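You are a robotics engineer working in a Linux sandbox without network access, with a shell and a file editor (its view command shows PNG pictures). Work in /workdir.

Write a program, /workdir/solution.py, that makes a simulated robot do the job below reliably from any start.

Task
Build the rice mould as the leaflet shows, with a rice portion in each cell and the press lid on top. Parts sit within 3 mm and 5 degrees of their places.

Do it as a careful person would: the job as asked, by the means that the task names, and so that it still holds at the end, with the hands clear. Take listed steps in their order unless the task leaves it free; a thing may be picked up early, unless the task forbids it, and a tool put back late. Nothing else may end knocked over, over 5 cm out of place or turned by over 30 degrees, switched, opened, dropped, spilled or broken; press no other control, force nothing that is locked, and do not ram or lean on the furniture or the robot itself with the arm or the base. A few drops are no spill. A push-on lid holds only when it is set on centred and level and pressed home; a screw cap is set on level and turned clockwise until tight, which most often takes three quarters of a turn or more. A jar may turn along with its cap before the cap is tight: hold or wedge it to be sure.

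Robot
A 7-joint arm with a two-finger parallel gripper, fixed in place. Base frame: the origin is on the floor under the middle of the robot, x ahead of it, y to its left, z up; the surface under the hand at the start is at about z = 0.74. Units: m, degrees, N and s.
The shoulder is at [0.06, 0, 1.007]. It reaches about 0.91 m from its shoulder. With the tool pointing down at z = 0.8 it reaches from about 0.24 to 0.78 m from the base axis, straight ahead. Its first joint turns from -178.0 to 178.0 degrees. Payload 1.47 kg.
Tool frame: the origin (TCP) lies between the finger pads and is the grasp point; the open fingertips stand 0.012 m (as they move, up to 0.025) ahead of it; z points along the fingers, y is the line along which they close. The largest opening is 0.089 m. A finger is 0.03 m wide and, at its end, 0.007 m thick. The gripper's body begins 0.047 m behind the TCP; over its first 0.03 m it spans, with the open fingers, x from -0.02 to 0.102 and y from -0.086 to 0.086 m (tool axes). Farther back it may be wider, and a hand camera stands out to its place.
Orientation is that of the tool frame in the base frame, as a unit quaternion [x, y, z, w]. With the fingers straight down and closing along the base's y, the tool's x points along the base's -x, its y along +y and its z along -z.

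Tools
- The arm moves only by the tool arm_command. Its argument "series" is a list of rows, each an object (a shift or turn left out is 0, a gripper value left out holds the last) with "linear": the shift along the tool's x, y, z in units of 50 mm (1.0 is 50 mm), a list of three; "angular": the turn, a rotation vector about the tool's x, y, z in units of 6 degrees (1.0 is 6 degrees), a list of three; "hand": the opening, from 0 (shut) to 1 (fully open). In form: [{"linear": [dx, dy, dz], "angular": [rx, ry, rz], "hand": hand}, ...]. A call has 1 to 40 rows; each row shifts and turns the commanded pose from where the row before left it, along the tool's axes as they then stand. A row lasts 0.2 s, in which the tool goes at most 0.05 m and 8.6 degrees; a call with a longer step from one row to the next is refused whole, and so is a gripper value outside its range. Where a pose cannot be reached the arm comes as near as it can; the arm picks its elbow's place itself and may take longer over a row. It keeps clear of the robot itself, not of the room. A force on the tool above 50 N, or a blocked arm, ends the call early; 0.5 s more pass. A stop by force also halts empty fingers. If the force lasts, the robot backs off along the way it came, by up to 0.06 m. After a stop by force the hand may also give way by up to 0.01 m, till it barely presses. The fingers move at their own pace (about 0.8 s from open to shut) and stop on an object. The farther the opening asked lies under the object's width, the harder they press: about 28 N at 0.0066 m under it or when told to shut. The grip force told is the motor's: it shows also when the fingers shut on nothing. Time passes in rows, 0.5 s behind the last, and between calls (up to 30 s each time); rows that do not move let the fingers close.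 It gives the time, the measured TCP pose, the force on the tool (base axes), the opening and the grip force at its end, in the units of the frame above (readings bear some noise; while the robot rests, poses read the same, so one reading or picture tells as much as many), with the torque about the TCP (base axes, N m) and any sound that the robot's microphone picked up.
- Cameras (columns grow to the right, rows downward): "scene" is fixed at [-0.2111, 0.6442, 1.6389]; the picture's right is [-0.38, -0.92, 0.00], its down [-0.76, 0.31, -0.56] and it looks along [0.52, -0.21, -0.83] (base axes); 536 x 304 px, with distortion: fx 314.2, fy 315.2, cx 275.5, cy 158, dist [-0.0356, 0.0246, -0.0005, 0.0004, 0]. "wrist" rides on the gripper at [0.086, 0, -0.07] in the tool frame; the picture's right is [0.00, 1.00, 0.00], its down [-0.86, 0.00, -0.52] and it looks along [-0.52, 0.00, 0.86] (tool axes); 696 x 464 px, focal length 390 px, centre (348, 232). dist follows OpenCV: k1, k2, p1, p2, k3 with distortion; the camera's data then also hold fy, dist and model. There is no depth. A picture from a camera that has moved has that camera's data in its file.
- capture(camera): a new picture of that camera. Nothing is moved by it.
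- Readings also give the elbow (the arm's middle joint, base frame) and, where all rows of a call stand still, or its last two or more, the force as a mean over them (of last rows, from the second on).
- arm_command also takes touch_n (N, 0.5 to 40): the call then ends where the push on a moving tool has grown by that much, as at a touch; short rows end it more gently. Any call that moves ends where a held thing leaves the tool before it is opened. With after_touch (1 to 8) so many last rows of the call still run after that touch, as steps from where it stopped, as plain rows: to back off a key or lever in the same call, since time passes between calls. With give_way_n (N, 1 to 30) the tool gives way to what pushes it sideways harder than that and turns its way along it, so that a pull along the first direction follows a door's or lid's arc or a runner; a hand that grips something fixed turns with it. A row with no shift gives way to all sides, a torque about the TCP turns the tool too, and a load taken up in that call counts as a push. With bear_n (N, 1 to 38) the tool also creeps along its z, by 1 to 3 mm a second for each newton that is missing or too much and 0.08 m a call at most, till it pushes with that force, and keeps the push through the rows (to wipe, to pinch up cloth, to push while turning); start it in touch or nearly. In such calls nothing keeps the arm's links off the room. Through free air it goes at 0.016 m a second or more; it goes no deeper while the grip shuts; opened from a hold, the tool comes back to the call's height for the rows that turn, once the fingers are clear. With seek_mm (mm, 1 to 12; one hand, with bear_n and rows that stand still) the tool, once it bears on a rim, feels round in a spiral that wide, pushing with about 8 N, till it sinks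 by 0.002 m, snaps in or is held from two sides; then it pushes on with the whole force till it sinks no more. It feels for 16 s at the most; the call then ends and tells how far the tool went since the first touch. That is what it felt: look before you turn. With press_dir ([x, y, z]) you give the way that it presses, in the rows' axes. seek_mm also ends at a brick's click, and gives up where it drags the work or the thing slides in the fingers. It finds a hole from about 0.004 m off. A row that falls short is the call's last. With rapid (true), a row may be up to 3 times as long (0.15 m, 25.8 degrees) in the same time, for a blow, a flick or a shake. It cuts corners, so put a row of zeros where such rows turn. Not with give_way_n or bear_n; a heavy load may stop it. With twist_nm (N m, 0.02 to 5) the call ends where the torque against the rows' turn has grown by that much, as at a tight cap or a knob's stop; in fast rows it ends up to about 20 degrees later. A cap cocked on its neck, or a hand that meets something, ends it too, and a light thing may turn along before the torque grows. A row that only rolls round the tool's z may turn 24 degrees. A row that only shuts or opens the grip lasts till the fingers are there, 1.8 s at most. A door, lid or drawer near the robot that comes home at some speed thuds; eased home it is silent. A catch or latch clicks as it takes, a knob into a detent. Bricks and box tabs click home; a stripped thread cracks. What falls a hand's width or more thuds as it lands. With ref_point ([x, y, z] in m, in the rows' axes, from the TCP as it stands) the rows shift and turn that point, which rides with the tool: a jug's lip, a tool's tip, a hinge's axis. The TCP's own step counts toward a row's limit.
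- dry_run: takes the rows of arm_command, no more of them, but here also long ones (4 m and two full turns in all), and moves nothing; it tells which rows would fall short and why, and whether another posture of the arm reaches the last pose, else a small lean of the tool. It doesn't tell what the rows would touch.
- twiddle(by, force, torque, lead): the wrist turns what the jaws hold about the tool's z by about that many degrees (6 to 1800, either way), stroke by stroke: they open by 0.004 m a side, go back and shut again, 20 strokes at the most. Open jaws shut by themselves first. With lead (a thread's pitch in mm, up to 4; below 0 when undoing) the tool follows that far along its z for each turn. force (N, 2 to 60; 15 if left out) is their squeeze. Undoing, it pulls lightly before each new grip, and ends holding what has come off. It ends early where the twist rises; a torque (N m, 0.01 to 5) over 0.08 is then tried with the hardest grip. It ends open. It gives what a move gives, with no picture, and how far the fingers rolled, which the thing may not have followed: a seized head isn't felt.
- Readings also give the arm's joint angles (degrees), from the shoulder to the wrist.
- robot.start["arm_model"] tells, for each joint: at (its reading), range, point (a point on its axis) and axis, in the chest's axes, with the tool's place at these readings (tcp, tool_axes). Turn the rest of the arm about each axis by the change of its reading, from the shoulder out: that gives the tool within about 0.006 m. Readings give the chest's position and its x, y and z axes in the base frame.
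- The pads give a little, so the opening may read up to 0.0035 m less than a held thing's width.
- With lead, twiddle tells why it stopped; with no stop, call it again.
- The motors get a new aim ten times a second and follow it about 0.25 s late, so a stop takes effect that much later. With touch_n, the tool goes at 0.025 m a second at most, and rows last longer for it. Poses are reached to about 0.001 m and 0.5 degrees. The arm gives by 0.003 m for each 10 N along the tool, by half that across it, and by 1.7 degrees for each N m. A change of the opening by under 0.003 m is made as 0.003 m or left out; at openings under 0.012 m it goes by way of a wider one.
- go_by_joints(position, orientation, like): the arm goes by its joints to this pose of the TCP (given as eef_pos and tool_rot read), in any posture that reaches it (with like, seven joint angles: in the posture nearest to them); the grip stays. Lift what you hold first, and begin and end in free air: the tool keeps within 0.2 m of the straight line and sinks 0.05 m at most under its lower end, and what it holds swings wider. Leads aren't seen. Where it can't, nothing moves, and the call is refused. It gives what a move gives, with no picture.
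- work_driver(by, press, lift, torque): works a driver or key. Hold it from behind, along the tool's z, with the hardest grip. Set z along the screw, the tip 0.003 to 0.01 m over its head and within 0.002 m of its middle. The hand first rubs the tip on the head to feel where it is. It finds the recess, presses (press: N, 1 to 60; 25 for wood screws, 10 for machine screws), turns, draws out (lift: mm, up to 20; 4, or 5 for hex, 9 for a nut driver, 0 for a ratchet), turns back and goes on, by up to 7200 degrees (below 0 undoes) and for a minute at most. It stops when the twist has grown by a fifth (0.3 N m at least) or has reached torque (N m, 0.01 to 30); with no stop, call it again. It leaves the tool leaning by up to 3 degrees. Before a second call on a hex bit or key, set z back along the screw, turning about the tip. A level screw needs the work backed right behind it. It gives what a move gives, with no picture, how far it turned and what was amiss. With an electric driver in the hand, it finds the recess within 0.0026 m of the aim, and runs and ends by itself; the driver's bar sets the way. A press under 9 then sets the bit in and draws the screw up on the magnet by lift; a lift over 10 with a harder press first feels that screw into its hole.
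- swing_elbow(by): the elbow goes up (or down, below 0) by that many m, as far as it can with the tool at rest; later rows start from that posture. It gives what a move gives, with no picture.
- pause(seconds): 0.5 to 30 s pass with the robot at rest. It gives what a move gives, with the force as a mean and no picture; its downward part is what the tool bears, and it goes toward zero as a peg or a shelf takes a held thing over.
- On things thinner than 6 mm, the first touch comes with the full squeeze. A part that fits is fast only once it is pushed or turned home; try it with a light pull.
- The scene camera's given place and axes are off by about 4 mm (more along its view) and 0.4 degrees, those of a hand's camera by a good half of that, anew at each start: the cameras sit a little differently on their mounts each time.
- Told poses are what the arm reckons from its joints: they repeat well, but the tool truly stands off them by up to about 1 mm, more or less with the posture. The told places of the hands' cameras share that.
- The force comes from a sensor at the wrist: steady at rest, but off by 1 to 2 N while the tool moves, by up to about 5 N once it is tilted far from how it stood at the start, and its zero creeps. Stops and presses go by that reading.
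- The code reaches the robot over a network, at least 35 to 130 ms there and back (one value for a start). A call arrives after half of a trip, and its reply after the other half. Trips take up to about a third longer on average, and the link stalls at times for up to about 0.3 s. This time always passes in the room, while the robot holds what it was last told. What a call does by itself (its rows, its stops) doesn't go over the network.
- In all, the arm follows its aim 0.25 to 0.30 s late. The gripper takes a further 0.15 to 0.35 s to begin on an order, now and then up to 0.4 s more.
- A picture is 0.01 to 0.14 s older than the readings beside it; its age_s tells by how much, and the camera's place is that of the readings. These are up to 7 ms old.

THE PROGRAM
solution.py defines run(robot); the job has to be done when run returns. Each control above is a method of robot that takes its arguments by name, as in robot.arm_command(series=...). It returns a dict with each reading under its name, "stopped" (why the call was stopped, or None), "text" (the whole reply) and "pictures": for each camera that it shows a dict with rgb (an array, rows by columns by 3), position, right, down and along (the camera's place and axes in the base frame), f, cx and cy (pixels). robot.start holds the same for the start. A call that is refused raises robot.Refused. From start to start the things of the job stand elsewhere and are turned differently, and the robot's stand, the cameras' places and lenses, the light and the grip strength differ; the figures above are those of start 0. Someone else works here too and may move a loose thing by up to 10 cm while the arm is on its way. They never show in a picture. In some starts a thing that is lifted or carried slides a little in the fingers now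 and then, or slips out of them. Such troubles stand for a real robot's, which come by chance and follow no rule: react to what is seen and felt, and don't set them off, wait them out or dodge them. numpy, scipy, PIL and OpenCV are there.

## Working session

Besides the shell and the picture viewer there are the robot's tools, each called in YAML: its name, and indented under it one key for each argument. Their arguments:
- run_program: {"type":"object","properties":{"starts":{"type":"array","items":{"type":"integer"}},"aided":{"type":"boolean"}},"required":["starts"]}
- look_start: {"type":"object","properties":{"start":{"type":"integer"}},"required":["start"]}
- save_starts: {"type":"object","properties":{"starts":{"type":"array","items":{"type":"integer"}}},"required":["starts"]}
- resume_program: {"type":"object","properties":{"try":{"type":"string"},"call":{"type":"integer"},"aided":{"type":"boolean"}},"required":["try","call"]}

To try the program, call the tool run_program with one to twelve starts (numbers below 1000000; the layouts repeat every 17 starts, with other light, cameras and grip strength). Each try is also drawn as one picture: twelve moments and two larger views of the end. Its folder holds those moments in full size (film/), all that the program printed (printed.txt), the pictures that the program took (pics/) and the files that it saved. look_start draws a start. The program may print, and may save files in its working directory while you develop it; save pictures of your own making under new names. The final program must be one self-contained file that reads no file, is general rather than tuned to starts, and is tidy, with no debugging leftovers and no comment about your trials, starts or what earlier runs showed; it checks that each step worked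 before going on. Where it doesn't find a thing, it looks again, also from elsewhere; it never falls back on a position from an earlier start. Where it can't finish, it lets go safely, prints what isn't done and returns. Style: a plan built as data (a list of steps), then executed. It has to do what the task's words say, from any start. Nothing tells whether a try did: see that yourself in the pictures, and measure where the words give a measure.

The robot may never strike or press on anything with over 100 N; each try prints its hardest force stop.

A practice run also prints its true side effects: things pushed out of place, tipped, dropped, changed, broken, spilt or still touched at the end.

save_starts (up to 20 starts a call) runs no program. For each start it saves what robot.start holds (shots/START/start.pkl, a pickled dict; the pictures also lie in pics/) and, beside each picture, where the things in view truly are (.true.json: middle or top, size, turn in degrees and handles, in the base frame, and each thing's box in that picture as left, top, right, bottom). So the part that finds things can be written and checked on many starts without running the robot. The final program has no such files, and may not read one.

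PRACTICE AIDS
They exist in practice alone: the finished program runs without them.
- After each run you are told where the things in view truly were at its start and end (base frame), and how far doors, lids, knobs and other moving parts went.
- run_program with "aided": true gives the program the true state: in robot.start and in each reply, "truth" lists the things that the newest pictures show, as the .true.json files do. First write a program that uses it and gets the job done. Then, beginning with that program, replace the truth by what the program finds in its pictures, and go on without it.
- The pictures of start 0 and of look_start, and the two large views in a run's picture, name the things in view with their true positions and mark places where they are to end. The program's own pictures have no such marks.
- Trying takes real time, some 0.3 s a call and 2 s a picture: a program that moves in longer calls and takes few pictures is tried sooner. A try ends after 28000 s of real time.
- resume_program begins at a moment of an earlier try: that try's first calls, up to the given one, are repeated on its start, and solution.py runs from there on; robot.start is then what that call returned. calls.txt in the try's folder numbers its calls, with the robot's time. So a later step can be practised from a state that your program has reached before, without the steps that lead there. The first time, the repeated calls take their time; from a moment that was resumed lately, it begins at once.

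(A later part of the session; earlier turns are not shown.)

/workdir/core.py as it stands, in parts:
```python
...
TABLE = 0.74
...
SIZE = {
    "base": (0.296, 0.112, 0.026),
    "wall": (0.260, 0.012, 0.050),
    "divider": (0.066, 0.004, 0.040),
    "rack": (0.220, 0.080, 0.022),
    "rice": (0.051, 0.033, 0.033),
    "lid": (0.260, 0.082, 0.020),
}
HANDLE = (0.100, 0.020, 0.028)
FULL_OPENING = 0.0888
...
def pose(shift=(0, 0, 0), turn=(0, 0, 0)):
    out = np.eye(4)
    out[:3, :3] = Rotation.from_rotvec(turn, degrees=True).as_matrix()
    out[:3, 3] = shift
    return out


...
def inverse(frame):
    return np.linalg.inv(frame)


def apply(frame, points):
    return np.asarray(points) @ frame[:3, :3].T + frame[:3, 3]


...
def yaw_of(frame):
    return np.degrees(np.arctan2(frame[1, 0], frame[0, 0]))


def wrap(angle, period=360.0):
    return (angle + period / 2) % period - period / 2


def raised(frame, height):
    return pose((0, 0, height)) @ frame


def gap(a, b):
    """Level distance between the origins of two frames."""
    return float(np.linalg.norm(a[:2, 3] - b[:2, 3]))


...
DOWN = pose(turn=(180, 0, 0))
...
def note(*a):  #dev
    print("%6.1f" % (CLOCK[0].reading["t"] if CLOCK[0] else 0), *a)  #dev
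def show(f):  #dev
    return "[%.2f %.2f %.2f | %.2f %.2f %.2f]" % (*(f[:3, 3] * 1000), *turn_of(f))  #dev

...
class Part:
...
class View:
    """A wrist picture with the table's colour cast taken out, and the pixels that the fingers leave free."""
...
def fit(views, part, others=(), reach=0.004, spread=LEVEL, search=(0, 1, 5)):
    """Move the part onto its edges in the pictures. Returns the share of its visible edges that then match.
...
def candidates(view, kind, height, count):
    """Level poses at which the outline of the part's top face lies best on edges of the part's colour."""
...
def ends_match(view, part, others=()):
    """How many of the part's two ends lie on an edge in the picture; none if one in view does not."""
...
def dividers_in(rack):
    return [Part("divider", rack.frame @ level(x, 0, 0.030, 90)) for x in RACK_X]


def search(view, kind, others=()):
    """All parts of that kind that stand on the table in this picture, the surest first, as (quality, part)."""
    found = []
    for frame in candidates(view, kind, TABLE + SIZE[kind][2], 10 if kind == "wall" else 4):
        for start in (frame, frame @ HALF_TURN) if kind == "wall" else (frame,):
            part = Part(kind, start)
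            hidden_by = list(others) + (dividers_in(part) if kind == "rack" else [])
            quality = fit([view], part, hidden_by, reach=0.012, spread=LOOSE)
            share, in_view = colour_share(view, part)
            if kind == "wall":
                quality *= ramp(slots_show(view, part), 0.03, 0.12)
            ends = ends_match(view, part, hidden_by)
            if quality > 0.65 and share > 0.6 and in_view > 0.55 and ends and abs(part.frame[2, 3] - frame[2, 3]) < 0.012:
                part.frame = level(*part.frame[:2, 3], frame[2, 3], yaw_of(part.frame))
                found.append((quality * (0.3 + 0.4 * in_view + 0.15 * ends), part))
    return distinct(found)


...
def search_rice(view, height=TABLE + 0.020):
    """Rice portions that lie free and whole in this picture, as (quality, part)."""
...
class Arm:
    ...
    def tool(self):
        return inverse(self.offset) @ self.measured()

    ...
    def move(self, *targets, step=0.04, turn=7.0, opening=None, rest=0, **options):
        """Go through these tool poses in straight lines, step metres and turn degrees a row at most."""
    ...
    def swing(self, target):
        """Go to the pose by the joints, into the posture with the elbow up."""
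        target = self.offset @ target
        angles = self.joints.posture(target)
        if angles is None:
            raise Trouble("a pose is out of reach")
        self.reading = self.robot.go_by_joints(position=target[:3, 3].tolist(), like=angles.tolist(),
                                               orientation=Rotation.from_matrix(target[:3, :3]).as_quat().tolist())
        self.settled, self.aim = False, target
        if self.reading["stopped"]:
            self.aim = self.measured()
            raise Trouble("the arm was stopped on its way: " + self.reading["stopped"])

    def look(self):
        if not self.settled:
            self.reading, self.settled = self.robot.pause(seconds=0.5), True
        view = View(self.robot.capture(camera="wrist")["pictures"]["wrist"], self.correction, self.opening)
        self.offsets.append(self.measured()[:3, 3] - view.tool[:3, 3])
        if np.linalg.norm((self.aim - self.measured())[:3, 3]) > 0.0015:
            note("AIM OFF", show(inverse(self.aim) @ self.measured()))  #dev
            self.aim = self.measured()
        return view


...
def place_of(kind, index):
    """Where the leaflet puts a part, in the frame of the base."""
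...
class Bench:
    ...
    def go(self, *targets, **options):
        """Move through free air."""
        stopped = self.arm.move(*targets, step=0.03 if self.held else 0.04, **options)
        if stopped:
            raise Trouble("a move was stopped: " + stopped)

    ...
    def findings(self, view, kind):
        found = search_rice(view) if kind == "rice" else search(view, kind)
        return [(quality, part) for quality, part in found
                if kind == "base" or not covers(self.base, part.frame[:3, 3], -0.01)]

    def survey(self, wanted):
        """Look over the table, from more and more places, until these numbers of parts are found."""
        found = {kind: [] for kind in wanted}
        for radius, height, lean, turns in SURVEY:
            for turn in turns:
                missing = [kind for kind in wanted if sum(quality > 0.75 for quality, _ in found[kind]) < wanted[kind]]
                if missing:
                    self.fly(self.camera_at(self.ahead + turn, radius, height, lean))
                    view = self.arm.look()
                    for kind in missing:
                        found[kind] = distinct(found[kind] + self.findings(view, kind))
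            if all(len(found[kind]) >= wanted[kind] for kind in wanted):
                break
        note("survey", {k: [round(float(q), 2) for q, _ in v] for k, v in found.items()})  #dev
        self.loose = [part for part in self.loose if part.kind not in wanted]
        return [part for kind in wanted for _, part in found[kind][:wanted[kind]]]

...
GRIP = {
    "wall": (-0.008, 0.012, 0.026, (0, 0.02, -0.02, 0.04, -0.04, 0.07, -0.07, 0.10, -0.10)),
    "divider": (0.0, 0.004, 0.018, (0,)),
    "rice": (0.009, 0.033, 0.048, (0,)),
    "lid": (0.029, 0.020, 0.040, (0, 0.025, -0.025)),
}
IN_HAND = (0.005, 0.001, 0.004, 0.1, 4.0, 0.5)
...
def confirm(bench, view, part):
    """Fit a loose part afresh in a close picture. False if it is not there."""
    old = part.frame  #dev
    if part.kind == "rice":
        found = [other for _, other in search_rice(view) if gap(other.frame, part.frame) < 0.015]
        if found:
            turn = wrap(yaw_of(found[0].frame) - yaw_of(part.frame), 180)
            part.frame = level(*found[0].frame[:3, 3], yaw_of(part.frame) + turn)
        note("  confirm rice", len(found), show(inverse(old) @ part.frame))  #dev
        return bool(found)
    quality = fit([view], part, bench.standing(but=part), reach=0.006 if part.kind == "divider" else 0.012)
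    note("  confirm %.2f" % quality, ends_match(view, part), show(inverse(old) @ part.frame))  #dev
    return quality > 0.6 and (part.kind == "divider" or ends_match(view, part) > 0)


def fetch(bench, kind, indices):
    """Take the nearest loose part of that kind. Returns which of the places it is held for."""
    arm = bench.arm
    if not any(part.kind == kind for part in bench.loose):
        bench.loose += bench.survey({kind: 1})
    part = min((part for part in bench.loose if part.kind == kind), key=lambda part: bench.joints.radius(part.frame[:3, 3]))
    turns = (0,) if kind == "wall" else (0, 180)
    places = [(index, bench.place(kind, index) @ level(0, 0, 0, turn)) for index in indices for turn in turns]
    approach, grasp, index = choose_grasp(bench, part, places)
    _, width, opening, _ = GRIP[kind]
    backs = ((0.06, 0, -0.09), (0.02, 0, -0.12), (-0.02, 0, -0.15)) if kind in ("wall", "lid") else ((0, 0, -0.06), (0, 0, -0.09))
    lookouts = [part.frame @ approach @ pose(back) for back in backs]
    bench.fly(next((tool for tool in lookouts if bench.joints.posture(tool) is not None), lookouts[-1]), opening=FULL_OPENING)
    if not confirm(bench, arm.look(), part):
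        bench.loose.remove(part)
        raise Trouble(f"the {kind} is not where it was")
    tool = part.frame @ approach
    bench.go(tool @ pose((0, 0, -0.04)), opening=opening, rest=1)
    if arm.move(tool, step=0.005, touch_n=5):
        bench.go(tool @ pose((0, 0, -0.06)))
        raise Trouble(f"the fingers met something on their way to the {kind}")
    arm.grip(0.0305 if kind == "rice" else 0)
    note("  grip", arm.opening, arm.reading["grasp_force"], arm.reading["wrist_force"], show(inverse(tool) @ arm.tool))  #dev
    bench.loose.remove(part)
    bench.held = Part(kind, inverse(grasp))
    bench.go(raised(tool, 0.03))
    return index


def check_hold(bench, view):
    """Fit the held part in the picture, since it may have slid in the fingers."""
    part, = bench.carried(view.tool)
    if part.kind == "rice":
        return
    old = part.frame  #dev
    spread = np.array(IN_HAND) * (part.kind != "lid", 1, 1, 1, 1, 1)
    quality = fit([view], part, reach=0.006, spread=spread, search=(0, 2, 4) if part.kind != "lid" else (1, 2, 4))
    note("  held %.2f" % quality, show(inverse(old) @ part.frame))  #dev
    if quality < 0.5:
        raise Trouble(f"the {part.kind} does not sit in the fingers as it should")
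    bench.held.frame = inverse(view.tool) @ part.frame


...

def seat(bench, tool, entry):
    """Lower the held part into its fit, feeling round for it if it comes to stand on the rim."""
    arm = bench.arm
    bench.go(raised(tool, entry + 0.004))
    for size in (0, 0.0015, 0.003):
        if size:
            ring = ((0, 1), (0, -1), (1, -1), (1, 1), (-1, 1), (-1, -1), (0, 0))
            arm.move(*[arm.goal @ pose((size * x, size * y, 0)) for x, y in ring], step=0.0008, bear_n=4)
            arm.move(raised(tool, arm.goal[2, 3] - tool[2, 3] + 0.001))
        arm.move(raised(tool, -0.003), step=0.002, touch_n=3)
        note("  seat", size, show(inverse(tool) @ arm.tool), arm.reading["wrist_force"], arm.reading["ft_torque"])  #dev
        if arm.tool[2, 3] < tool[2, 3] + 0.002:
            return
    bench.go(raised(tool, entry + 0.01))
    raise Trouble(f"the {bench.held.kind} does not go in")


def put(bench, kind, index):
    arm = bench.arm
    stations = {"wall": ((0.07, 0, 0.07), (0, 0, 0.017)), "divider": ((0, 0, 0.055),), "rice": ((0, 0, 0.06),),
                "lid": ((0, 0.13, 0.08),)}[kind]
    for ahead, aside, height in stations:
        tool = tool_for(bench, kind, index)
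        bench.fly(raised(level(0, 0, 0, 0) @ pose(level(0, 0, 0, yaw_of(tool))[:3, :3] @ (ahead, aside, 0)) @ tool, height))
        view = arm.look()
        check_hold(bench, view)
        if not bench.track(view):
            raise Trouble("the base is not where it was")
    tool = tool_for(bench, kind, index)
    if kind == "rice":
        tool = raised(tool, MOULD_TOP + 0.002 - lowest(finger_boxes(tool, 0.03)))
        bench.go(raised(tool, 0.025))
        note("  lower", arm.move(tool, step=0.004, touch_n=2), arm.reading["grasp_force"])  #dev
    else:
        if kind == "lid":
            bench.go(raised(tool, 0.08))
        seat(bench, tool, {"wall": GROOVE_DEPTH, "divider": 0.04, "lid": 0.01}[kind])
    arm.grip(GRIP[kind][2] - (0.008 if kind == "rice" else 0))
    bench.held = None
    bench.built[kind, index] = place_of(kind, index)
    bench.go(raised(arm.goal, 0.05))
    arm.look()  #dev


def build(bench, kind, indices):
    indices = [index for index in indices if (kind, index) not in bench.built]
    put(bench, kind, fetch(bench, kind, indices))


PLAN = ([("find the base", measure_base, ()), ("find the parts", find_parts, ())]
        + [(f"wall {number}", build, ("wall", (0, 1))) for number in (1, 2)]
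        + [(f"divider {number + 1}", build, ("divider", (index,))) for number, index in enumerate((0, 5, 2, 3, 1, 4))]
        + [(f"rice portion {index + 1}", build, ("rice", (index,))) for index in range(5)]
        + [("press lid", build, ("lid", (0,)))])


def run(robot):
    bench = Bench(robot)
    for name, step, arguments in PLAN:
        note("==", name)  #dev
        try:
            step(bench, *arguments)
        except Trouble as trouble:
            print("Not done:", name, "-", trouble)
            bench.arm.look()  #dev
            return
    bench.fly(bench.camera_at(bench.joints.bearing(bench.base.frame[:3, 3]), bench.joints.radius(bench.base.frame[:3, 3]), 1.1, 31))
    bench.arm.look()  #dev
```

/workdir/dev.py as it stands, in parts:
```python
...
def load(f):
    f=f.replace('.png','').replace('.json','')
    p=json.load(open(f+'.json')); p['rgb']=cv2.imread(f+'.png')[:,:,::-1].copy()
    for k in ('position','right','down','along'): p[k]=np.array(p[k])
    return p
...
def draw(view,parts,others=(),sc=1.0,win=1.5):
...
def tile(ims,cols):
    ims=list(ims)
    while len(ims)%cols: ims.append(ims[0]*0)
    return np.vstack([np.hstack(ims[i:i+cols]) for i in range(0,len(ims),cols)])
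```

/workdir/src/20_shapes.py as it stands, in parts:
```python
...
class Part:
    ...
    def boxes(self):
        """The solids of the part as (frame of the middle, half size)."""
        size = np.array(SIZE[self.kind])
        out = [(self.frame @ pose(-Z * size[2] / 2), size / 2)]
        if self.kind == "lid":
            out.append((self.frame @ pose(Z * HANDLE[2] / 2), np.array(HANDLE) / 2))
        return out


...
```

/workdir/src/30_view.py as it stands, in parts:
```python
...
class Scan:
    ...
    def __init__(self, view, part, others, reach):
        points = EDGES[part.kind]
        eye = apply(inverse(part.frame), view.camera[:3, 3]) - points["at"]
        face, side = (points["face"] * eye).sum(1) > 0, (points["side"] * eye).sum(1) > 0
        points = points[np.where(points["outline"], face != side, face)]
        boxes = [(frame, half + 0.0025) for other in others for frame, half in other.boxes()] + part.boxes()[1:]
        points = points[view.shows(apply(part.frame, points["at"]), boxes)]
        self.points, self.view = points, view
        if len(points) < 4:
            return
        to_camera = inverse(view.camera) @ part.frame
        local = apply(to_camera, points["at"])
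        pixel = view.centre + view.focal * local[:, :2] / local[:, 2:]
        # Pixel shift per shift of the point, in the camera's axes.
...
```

View /workdir/v/a.png

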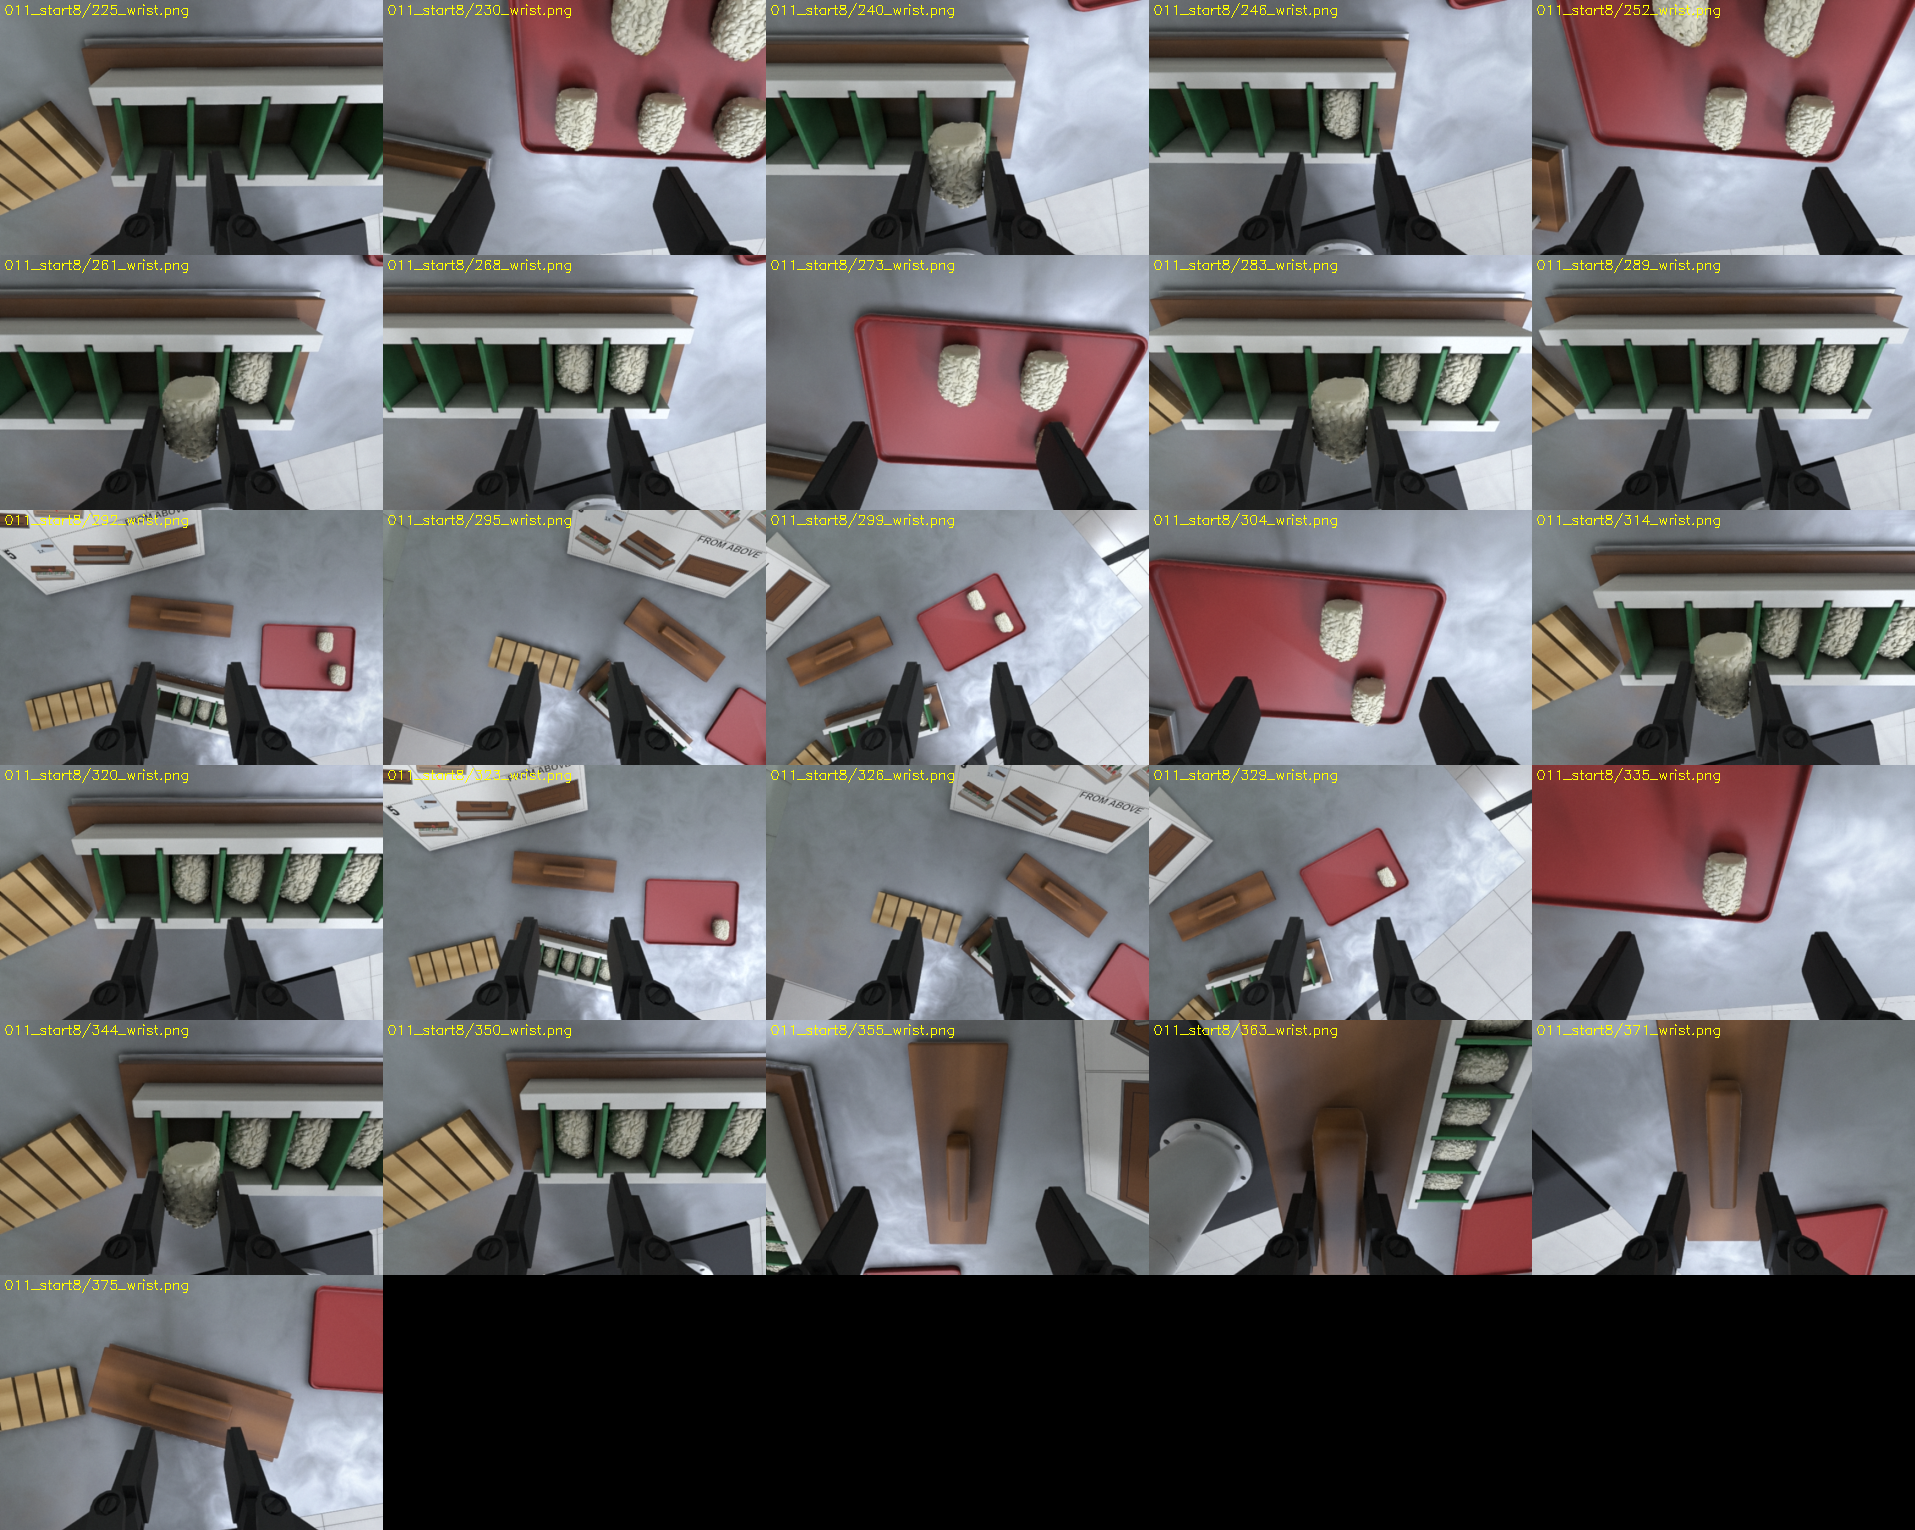

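```bash
cd /workdir; ls runs/011_start5/pics/*wrist.png | tail -7; cat > t_h.py <<'EOF'
from core import *
import dev,glob
ims=[]
R='runs/011_start5/pics/'; c=pose((.00012,-.00081,-.00391),(-.15,-.13,.1))
for k in (-5,-2,-1):
    f=sorted(glob.glob(R+'*wrist.png'))[k]
    v=View(dev.load(f),c,0.004)
    w=Part('divider',v.tool@DOWN); o=w.frame
    q=fit([v],w,reach=0.006,spread=IN_HAND,search=(0,2,4)); print(q,show(inverse(o)@w.frame))
    v.free[:]=True; im0=dev.draw(v,[],sc=3)
    v=View(dev.load(f),c,0.004); im=dev.draw(v,[w],sc=3)
    ims+=[im0[500:,880:1200],im[500:,880:1200]]
cv2.imwrite('v/a.png',dev.tile(ims,6))
EOF
python t_h.py; grep cal runs/011_start5/printed.txt
```

```text
runs/011_start5/pics/128_wrist.png
runs/011_start5/pics/133_wrist.png
runs/011_start5/pics/143_wrist.png
runs/011_start5/pics/150_wrist.png
runs/011_start5/pics/156_wrist.png
runs/011_start5/pics/166_wrist.png
runs/011_start5/pics/180_wrist.png
1.0 [0.68 -0.33 0.51 | -0.00 1.61 -0.05]
0.9299243679384179 [-0.28 -0.67 -2.77 | -0.00 -1.40 -0.10]
0.9695994244429982 [-0.33 -0.25 -2.71 | -0.00 -1.60 -0.04]
  21.1 cal [-0.14 -0.50 -3.70 | -0.09 -0.10 0.14] [460.35 59.44 766.00 | 0.00 0.00 85.37]
```

View /workdir/v/a.png

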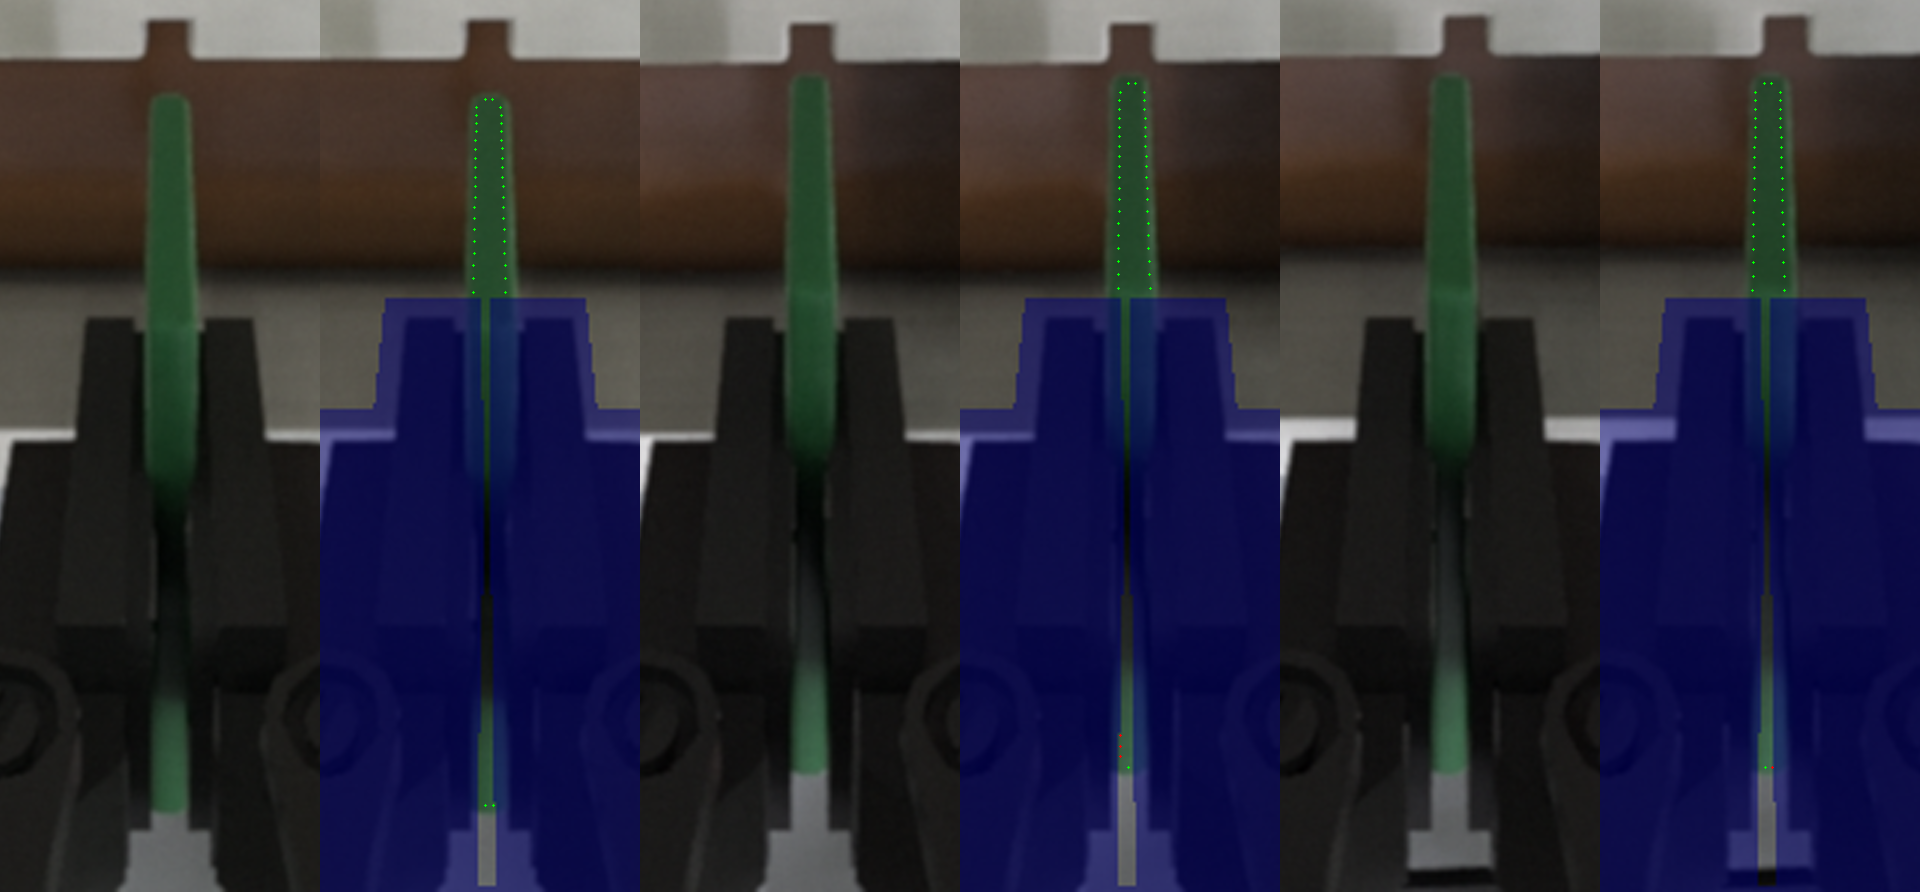

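```bash
cd /workdir; python - <<'EOF'
s=open('src/10_head.py').read()
s=s.replace('"lid": (0.260, 0.082, 0.020),\n}\nHANDLE = (0.100, 0.020, 0.028)','"lid": (0.260, 0.082, 0.014),\n}\nHANDLE = (0.100, 0.022, 0.028)\nLID_PADS = 0.006')
open('src/10_head.py','w').write(s)
s=open('src/20_shapes.py').read()
s=s.replace('''np.array(HANDLE) / 2))
''','''np.array(HANDLE) / 2))
            out.append((self.frame @ pose(-Z * (size[2] + LID_PADS / 2)), np.array([0.11, 0.027, LID_PADS / 2])))
''')
open('src/20_shapes.py','w').write(s)
s=open('src/30_view.py').read()
s=s.replace("part.boxes()[1:]","part.boxes()[1:2]")
open('src/30_view.py','w').write(s)
s=open('src/40_find.py').read()
s=s.replace('candidates(view, kind, TABLE + SIZE[kind][2], 10','candidates(view, kind, TABLE + SIZE[kind][2] + LID_PADS * (kind == "lid"), 10')
open('src/40_find.py','w').write(s)
s=open('src/50_arm.py').read()
s=s.replace('''        view = View(self.robot.capture(camera="wrist")["pictures"]["wrist"], self.correction, self.opening)
''','''        reply = self.robot.capture(camera="wrist")
        self.truth = reply.get("truth")  #dev
        view = View(reply["pictures"]["wrist"], self.correction, self.opening)
''')
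s=s.replace('''        self.settled, self.aim = False, target
''','''        self.settled, self.aim = False, target
        if self.reading["stopped"] or "sound" in self.reading["text"]:  #dev
            note("SWING STOPPED", self.reading["text"][:400])  #dev
''')
open('src/50_arm.py','w').write(s)
s=open('src/60_bench.py').read()
s=s.replace("return [part for kind in wanted for _, part in found[kind][:wanted[kind]]]",'return [part for kind in wanted for _, part in found[kind][:5 if kind == "rice" else wanted[kind]]]')
s=s.replace("if quality > 0.75 for","if quality > 0.7 for")
open('src/60_bench.py','w').write(s)
s=open('src/70_steps.py').read()
s=s.replace('"lid": (0.029, 0.020,','"lid": (0.029, 0.022,')
s=s.replace('''        found = [other for _, other in search_rice(view) if gap(other.frame, part.frame) < 0.015]
''','''        seen = [other for _, other in bench.findings(view, "rice")]
        bench.loose += [other for other in seen if all(gap(other.frame, known.frame) > 0.03 for known in bench.loose)]
        found = [other for other in seen if gap(other.frame, part.frame) < 0.015]
''')
s=s.replace('''        note("  confirm rice", len(found), show(inverse(old) @ part.frame))  #dev''','''        note("  confirm rice", len(found), show(inverse(old) @ part.frame), true_off(bench, part))  #dev''')
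s=s.replace('''ends_match(view, part), show(inverse(old) @ part.frame))  #dev''','''ends_match(view, part), show(inverse(old) @ part.frame), true_off(bench, part))  #dev''')
s=s.replace('''    if part.kind == "rice":
        return
''','''    note("  inhand", bench.arm.opening, bench.arm.reading["grasp_force"], true_off(bench, part))  #dev
    if part.kind == "rice":
        return
''')
s=s.replace('''    spread = np.array(IN_HAND) * (part.kind != "lid", 1, 1, 1, 1, 1)
    quality = fit([view], part, reach=0.006, spread=spread, search=(0, 2, 4) if part.kind != "lid" else (1, 2, 4))
''','''    spread = np.array(IN_HAND) * (part.kind != "lid", 1, 1, 1, 0.1 if part.kind == "divider" else 1, 1)
    quality = fit([view], part, reach=0.008, spread=spread, search={"wall": (0, 2, 4), "divider": (0, 2), "lid": (1, 2, 4)}[part.kind])
''')
s=s.replace("def seat(bench, tool, entry):","def seat(bench, tool, entry):")
s=s.replace("        arm.move(raised(tool, -0.003), step=0.002, touch_n=3)","        arm.move(raised(tool, -0.005), step=0.002, touch_n=3)")
s=s.replace("if arm.tool[2, 3] < tool[2, 3] + 0.002:","if arm.tool[2, 3] < tool[2, 3] + min(0.35 * entry, 0.006):")
s=s.replace('"lid": 0.01}[kind])','"lid": LID_PADS}[kind])')
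s=s.replace('''    arm.look()  #dev


def build(bench, kind, indices):
    indices = [index for index in indices if (kind, index) not in bench.built]
    put(bench, kind, fetch(bench, kind, indices))
''','''    arm.look()  #dev
    note("  placed", true_off(bench, Part(kind, bench.base.frame @ place_of(kind, index))))  #dev


def true_off(bench, part):  #dev
    truth = bench.arm.truth  #dev
    if not truth:  #dev
        return ""  #dev
    truth = truth["things"] if isinstance(truth, dict) else truth  #dev
    mid = apply(part.frame, (0, 0, 0.004 if part.kind == "lid" else -SIZE[part.kind][2] / 2))  #dev
    c = [t for t in truth if part.kind in t["name"] and "rack" not in t["name"]]  #dev
    if not c:  #dev
        return "T none"  #dev
    t = min(c, key=lambda t: np.linalg.norm(t["centre"] - mid))  #dev
    d = (t["centre"] - mid) @ part.frame[:3, :3] * 1000  #dev
    return "T(%.1f %.1f %.1f yaw %.0f tilt %.0f)" % (*d, wrap(t["yaw"] + 90 * (part.kind in ("rice", "divider")) - yaw_of(part.frame), 180), t["tilt"])  #dev


def build(bench, kind, indices):
    indices = [index for index in indices if (kind, index) not in bench.built]
    if bench.held and bench.arm.opening < GRIP[kind][1] - 0.003:
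        bench.held = None
        raise SystemError("dropped")
    if not bench.held:
        bench.bound_for = fetch(bench, kind, indices)
    put(bench, kind, bench.bound_for)
''')
s=s.replace('''        try:
            step(bench, *arguments)
        except Trouble as trouble:
            print("Not done:", name, "-", trouble)
            bench.arm.look()  #dev
            return
''','''        for attempt in range(3):
            try:
                step(bench, *arguments)
                break
            except SystemError:
                print("DROPPED")
                bench.arm.look()
                bench.go(raised(bench.arm.goal, 0.1), opening=FULL_OPENING)
                bench.arm.look()
                return
            except Trouble as trouble:
                note("TROUBLE", trouble)
        else:
            print("Not done:", name)
            bench.arm.look()  #dev
            return
''')
s=s.replace('''    if not any(part.kind == kind for part in bench.loose):
        bench.loose += bench.survey({kind: 1})
''','''    if not any(part.kind == kind for part in bench.loose):
        for part in bench.survey({"rack" if kind == "divider" else kind: 1}):
            bench.loose += [part] + (dividers_in(part) if part.kind == "rack" else [])
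''')
s=s.replace("    bench.arm.look()  #dev\n","    bench.arm.look()  #dev\n")
s+='''    print("DONE" + " " * 3000)  #dev
'''
open('src/70_steps.py','w').write(s)
EOF
sh mk.sh; cp core.py solution.py; python -c "import solution"
```

```text
(no output)
```

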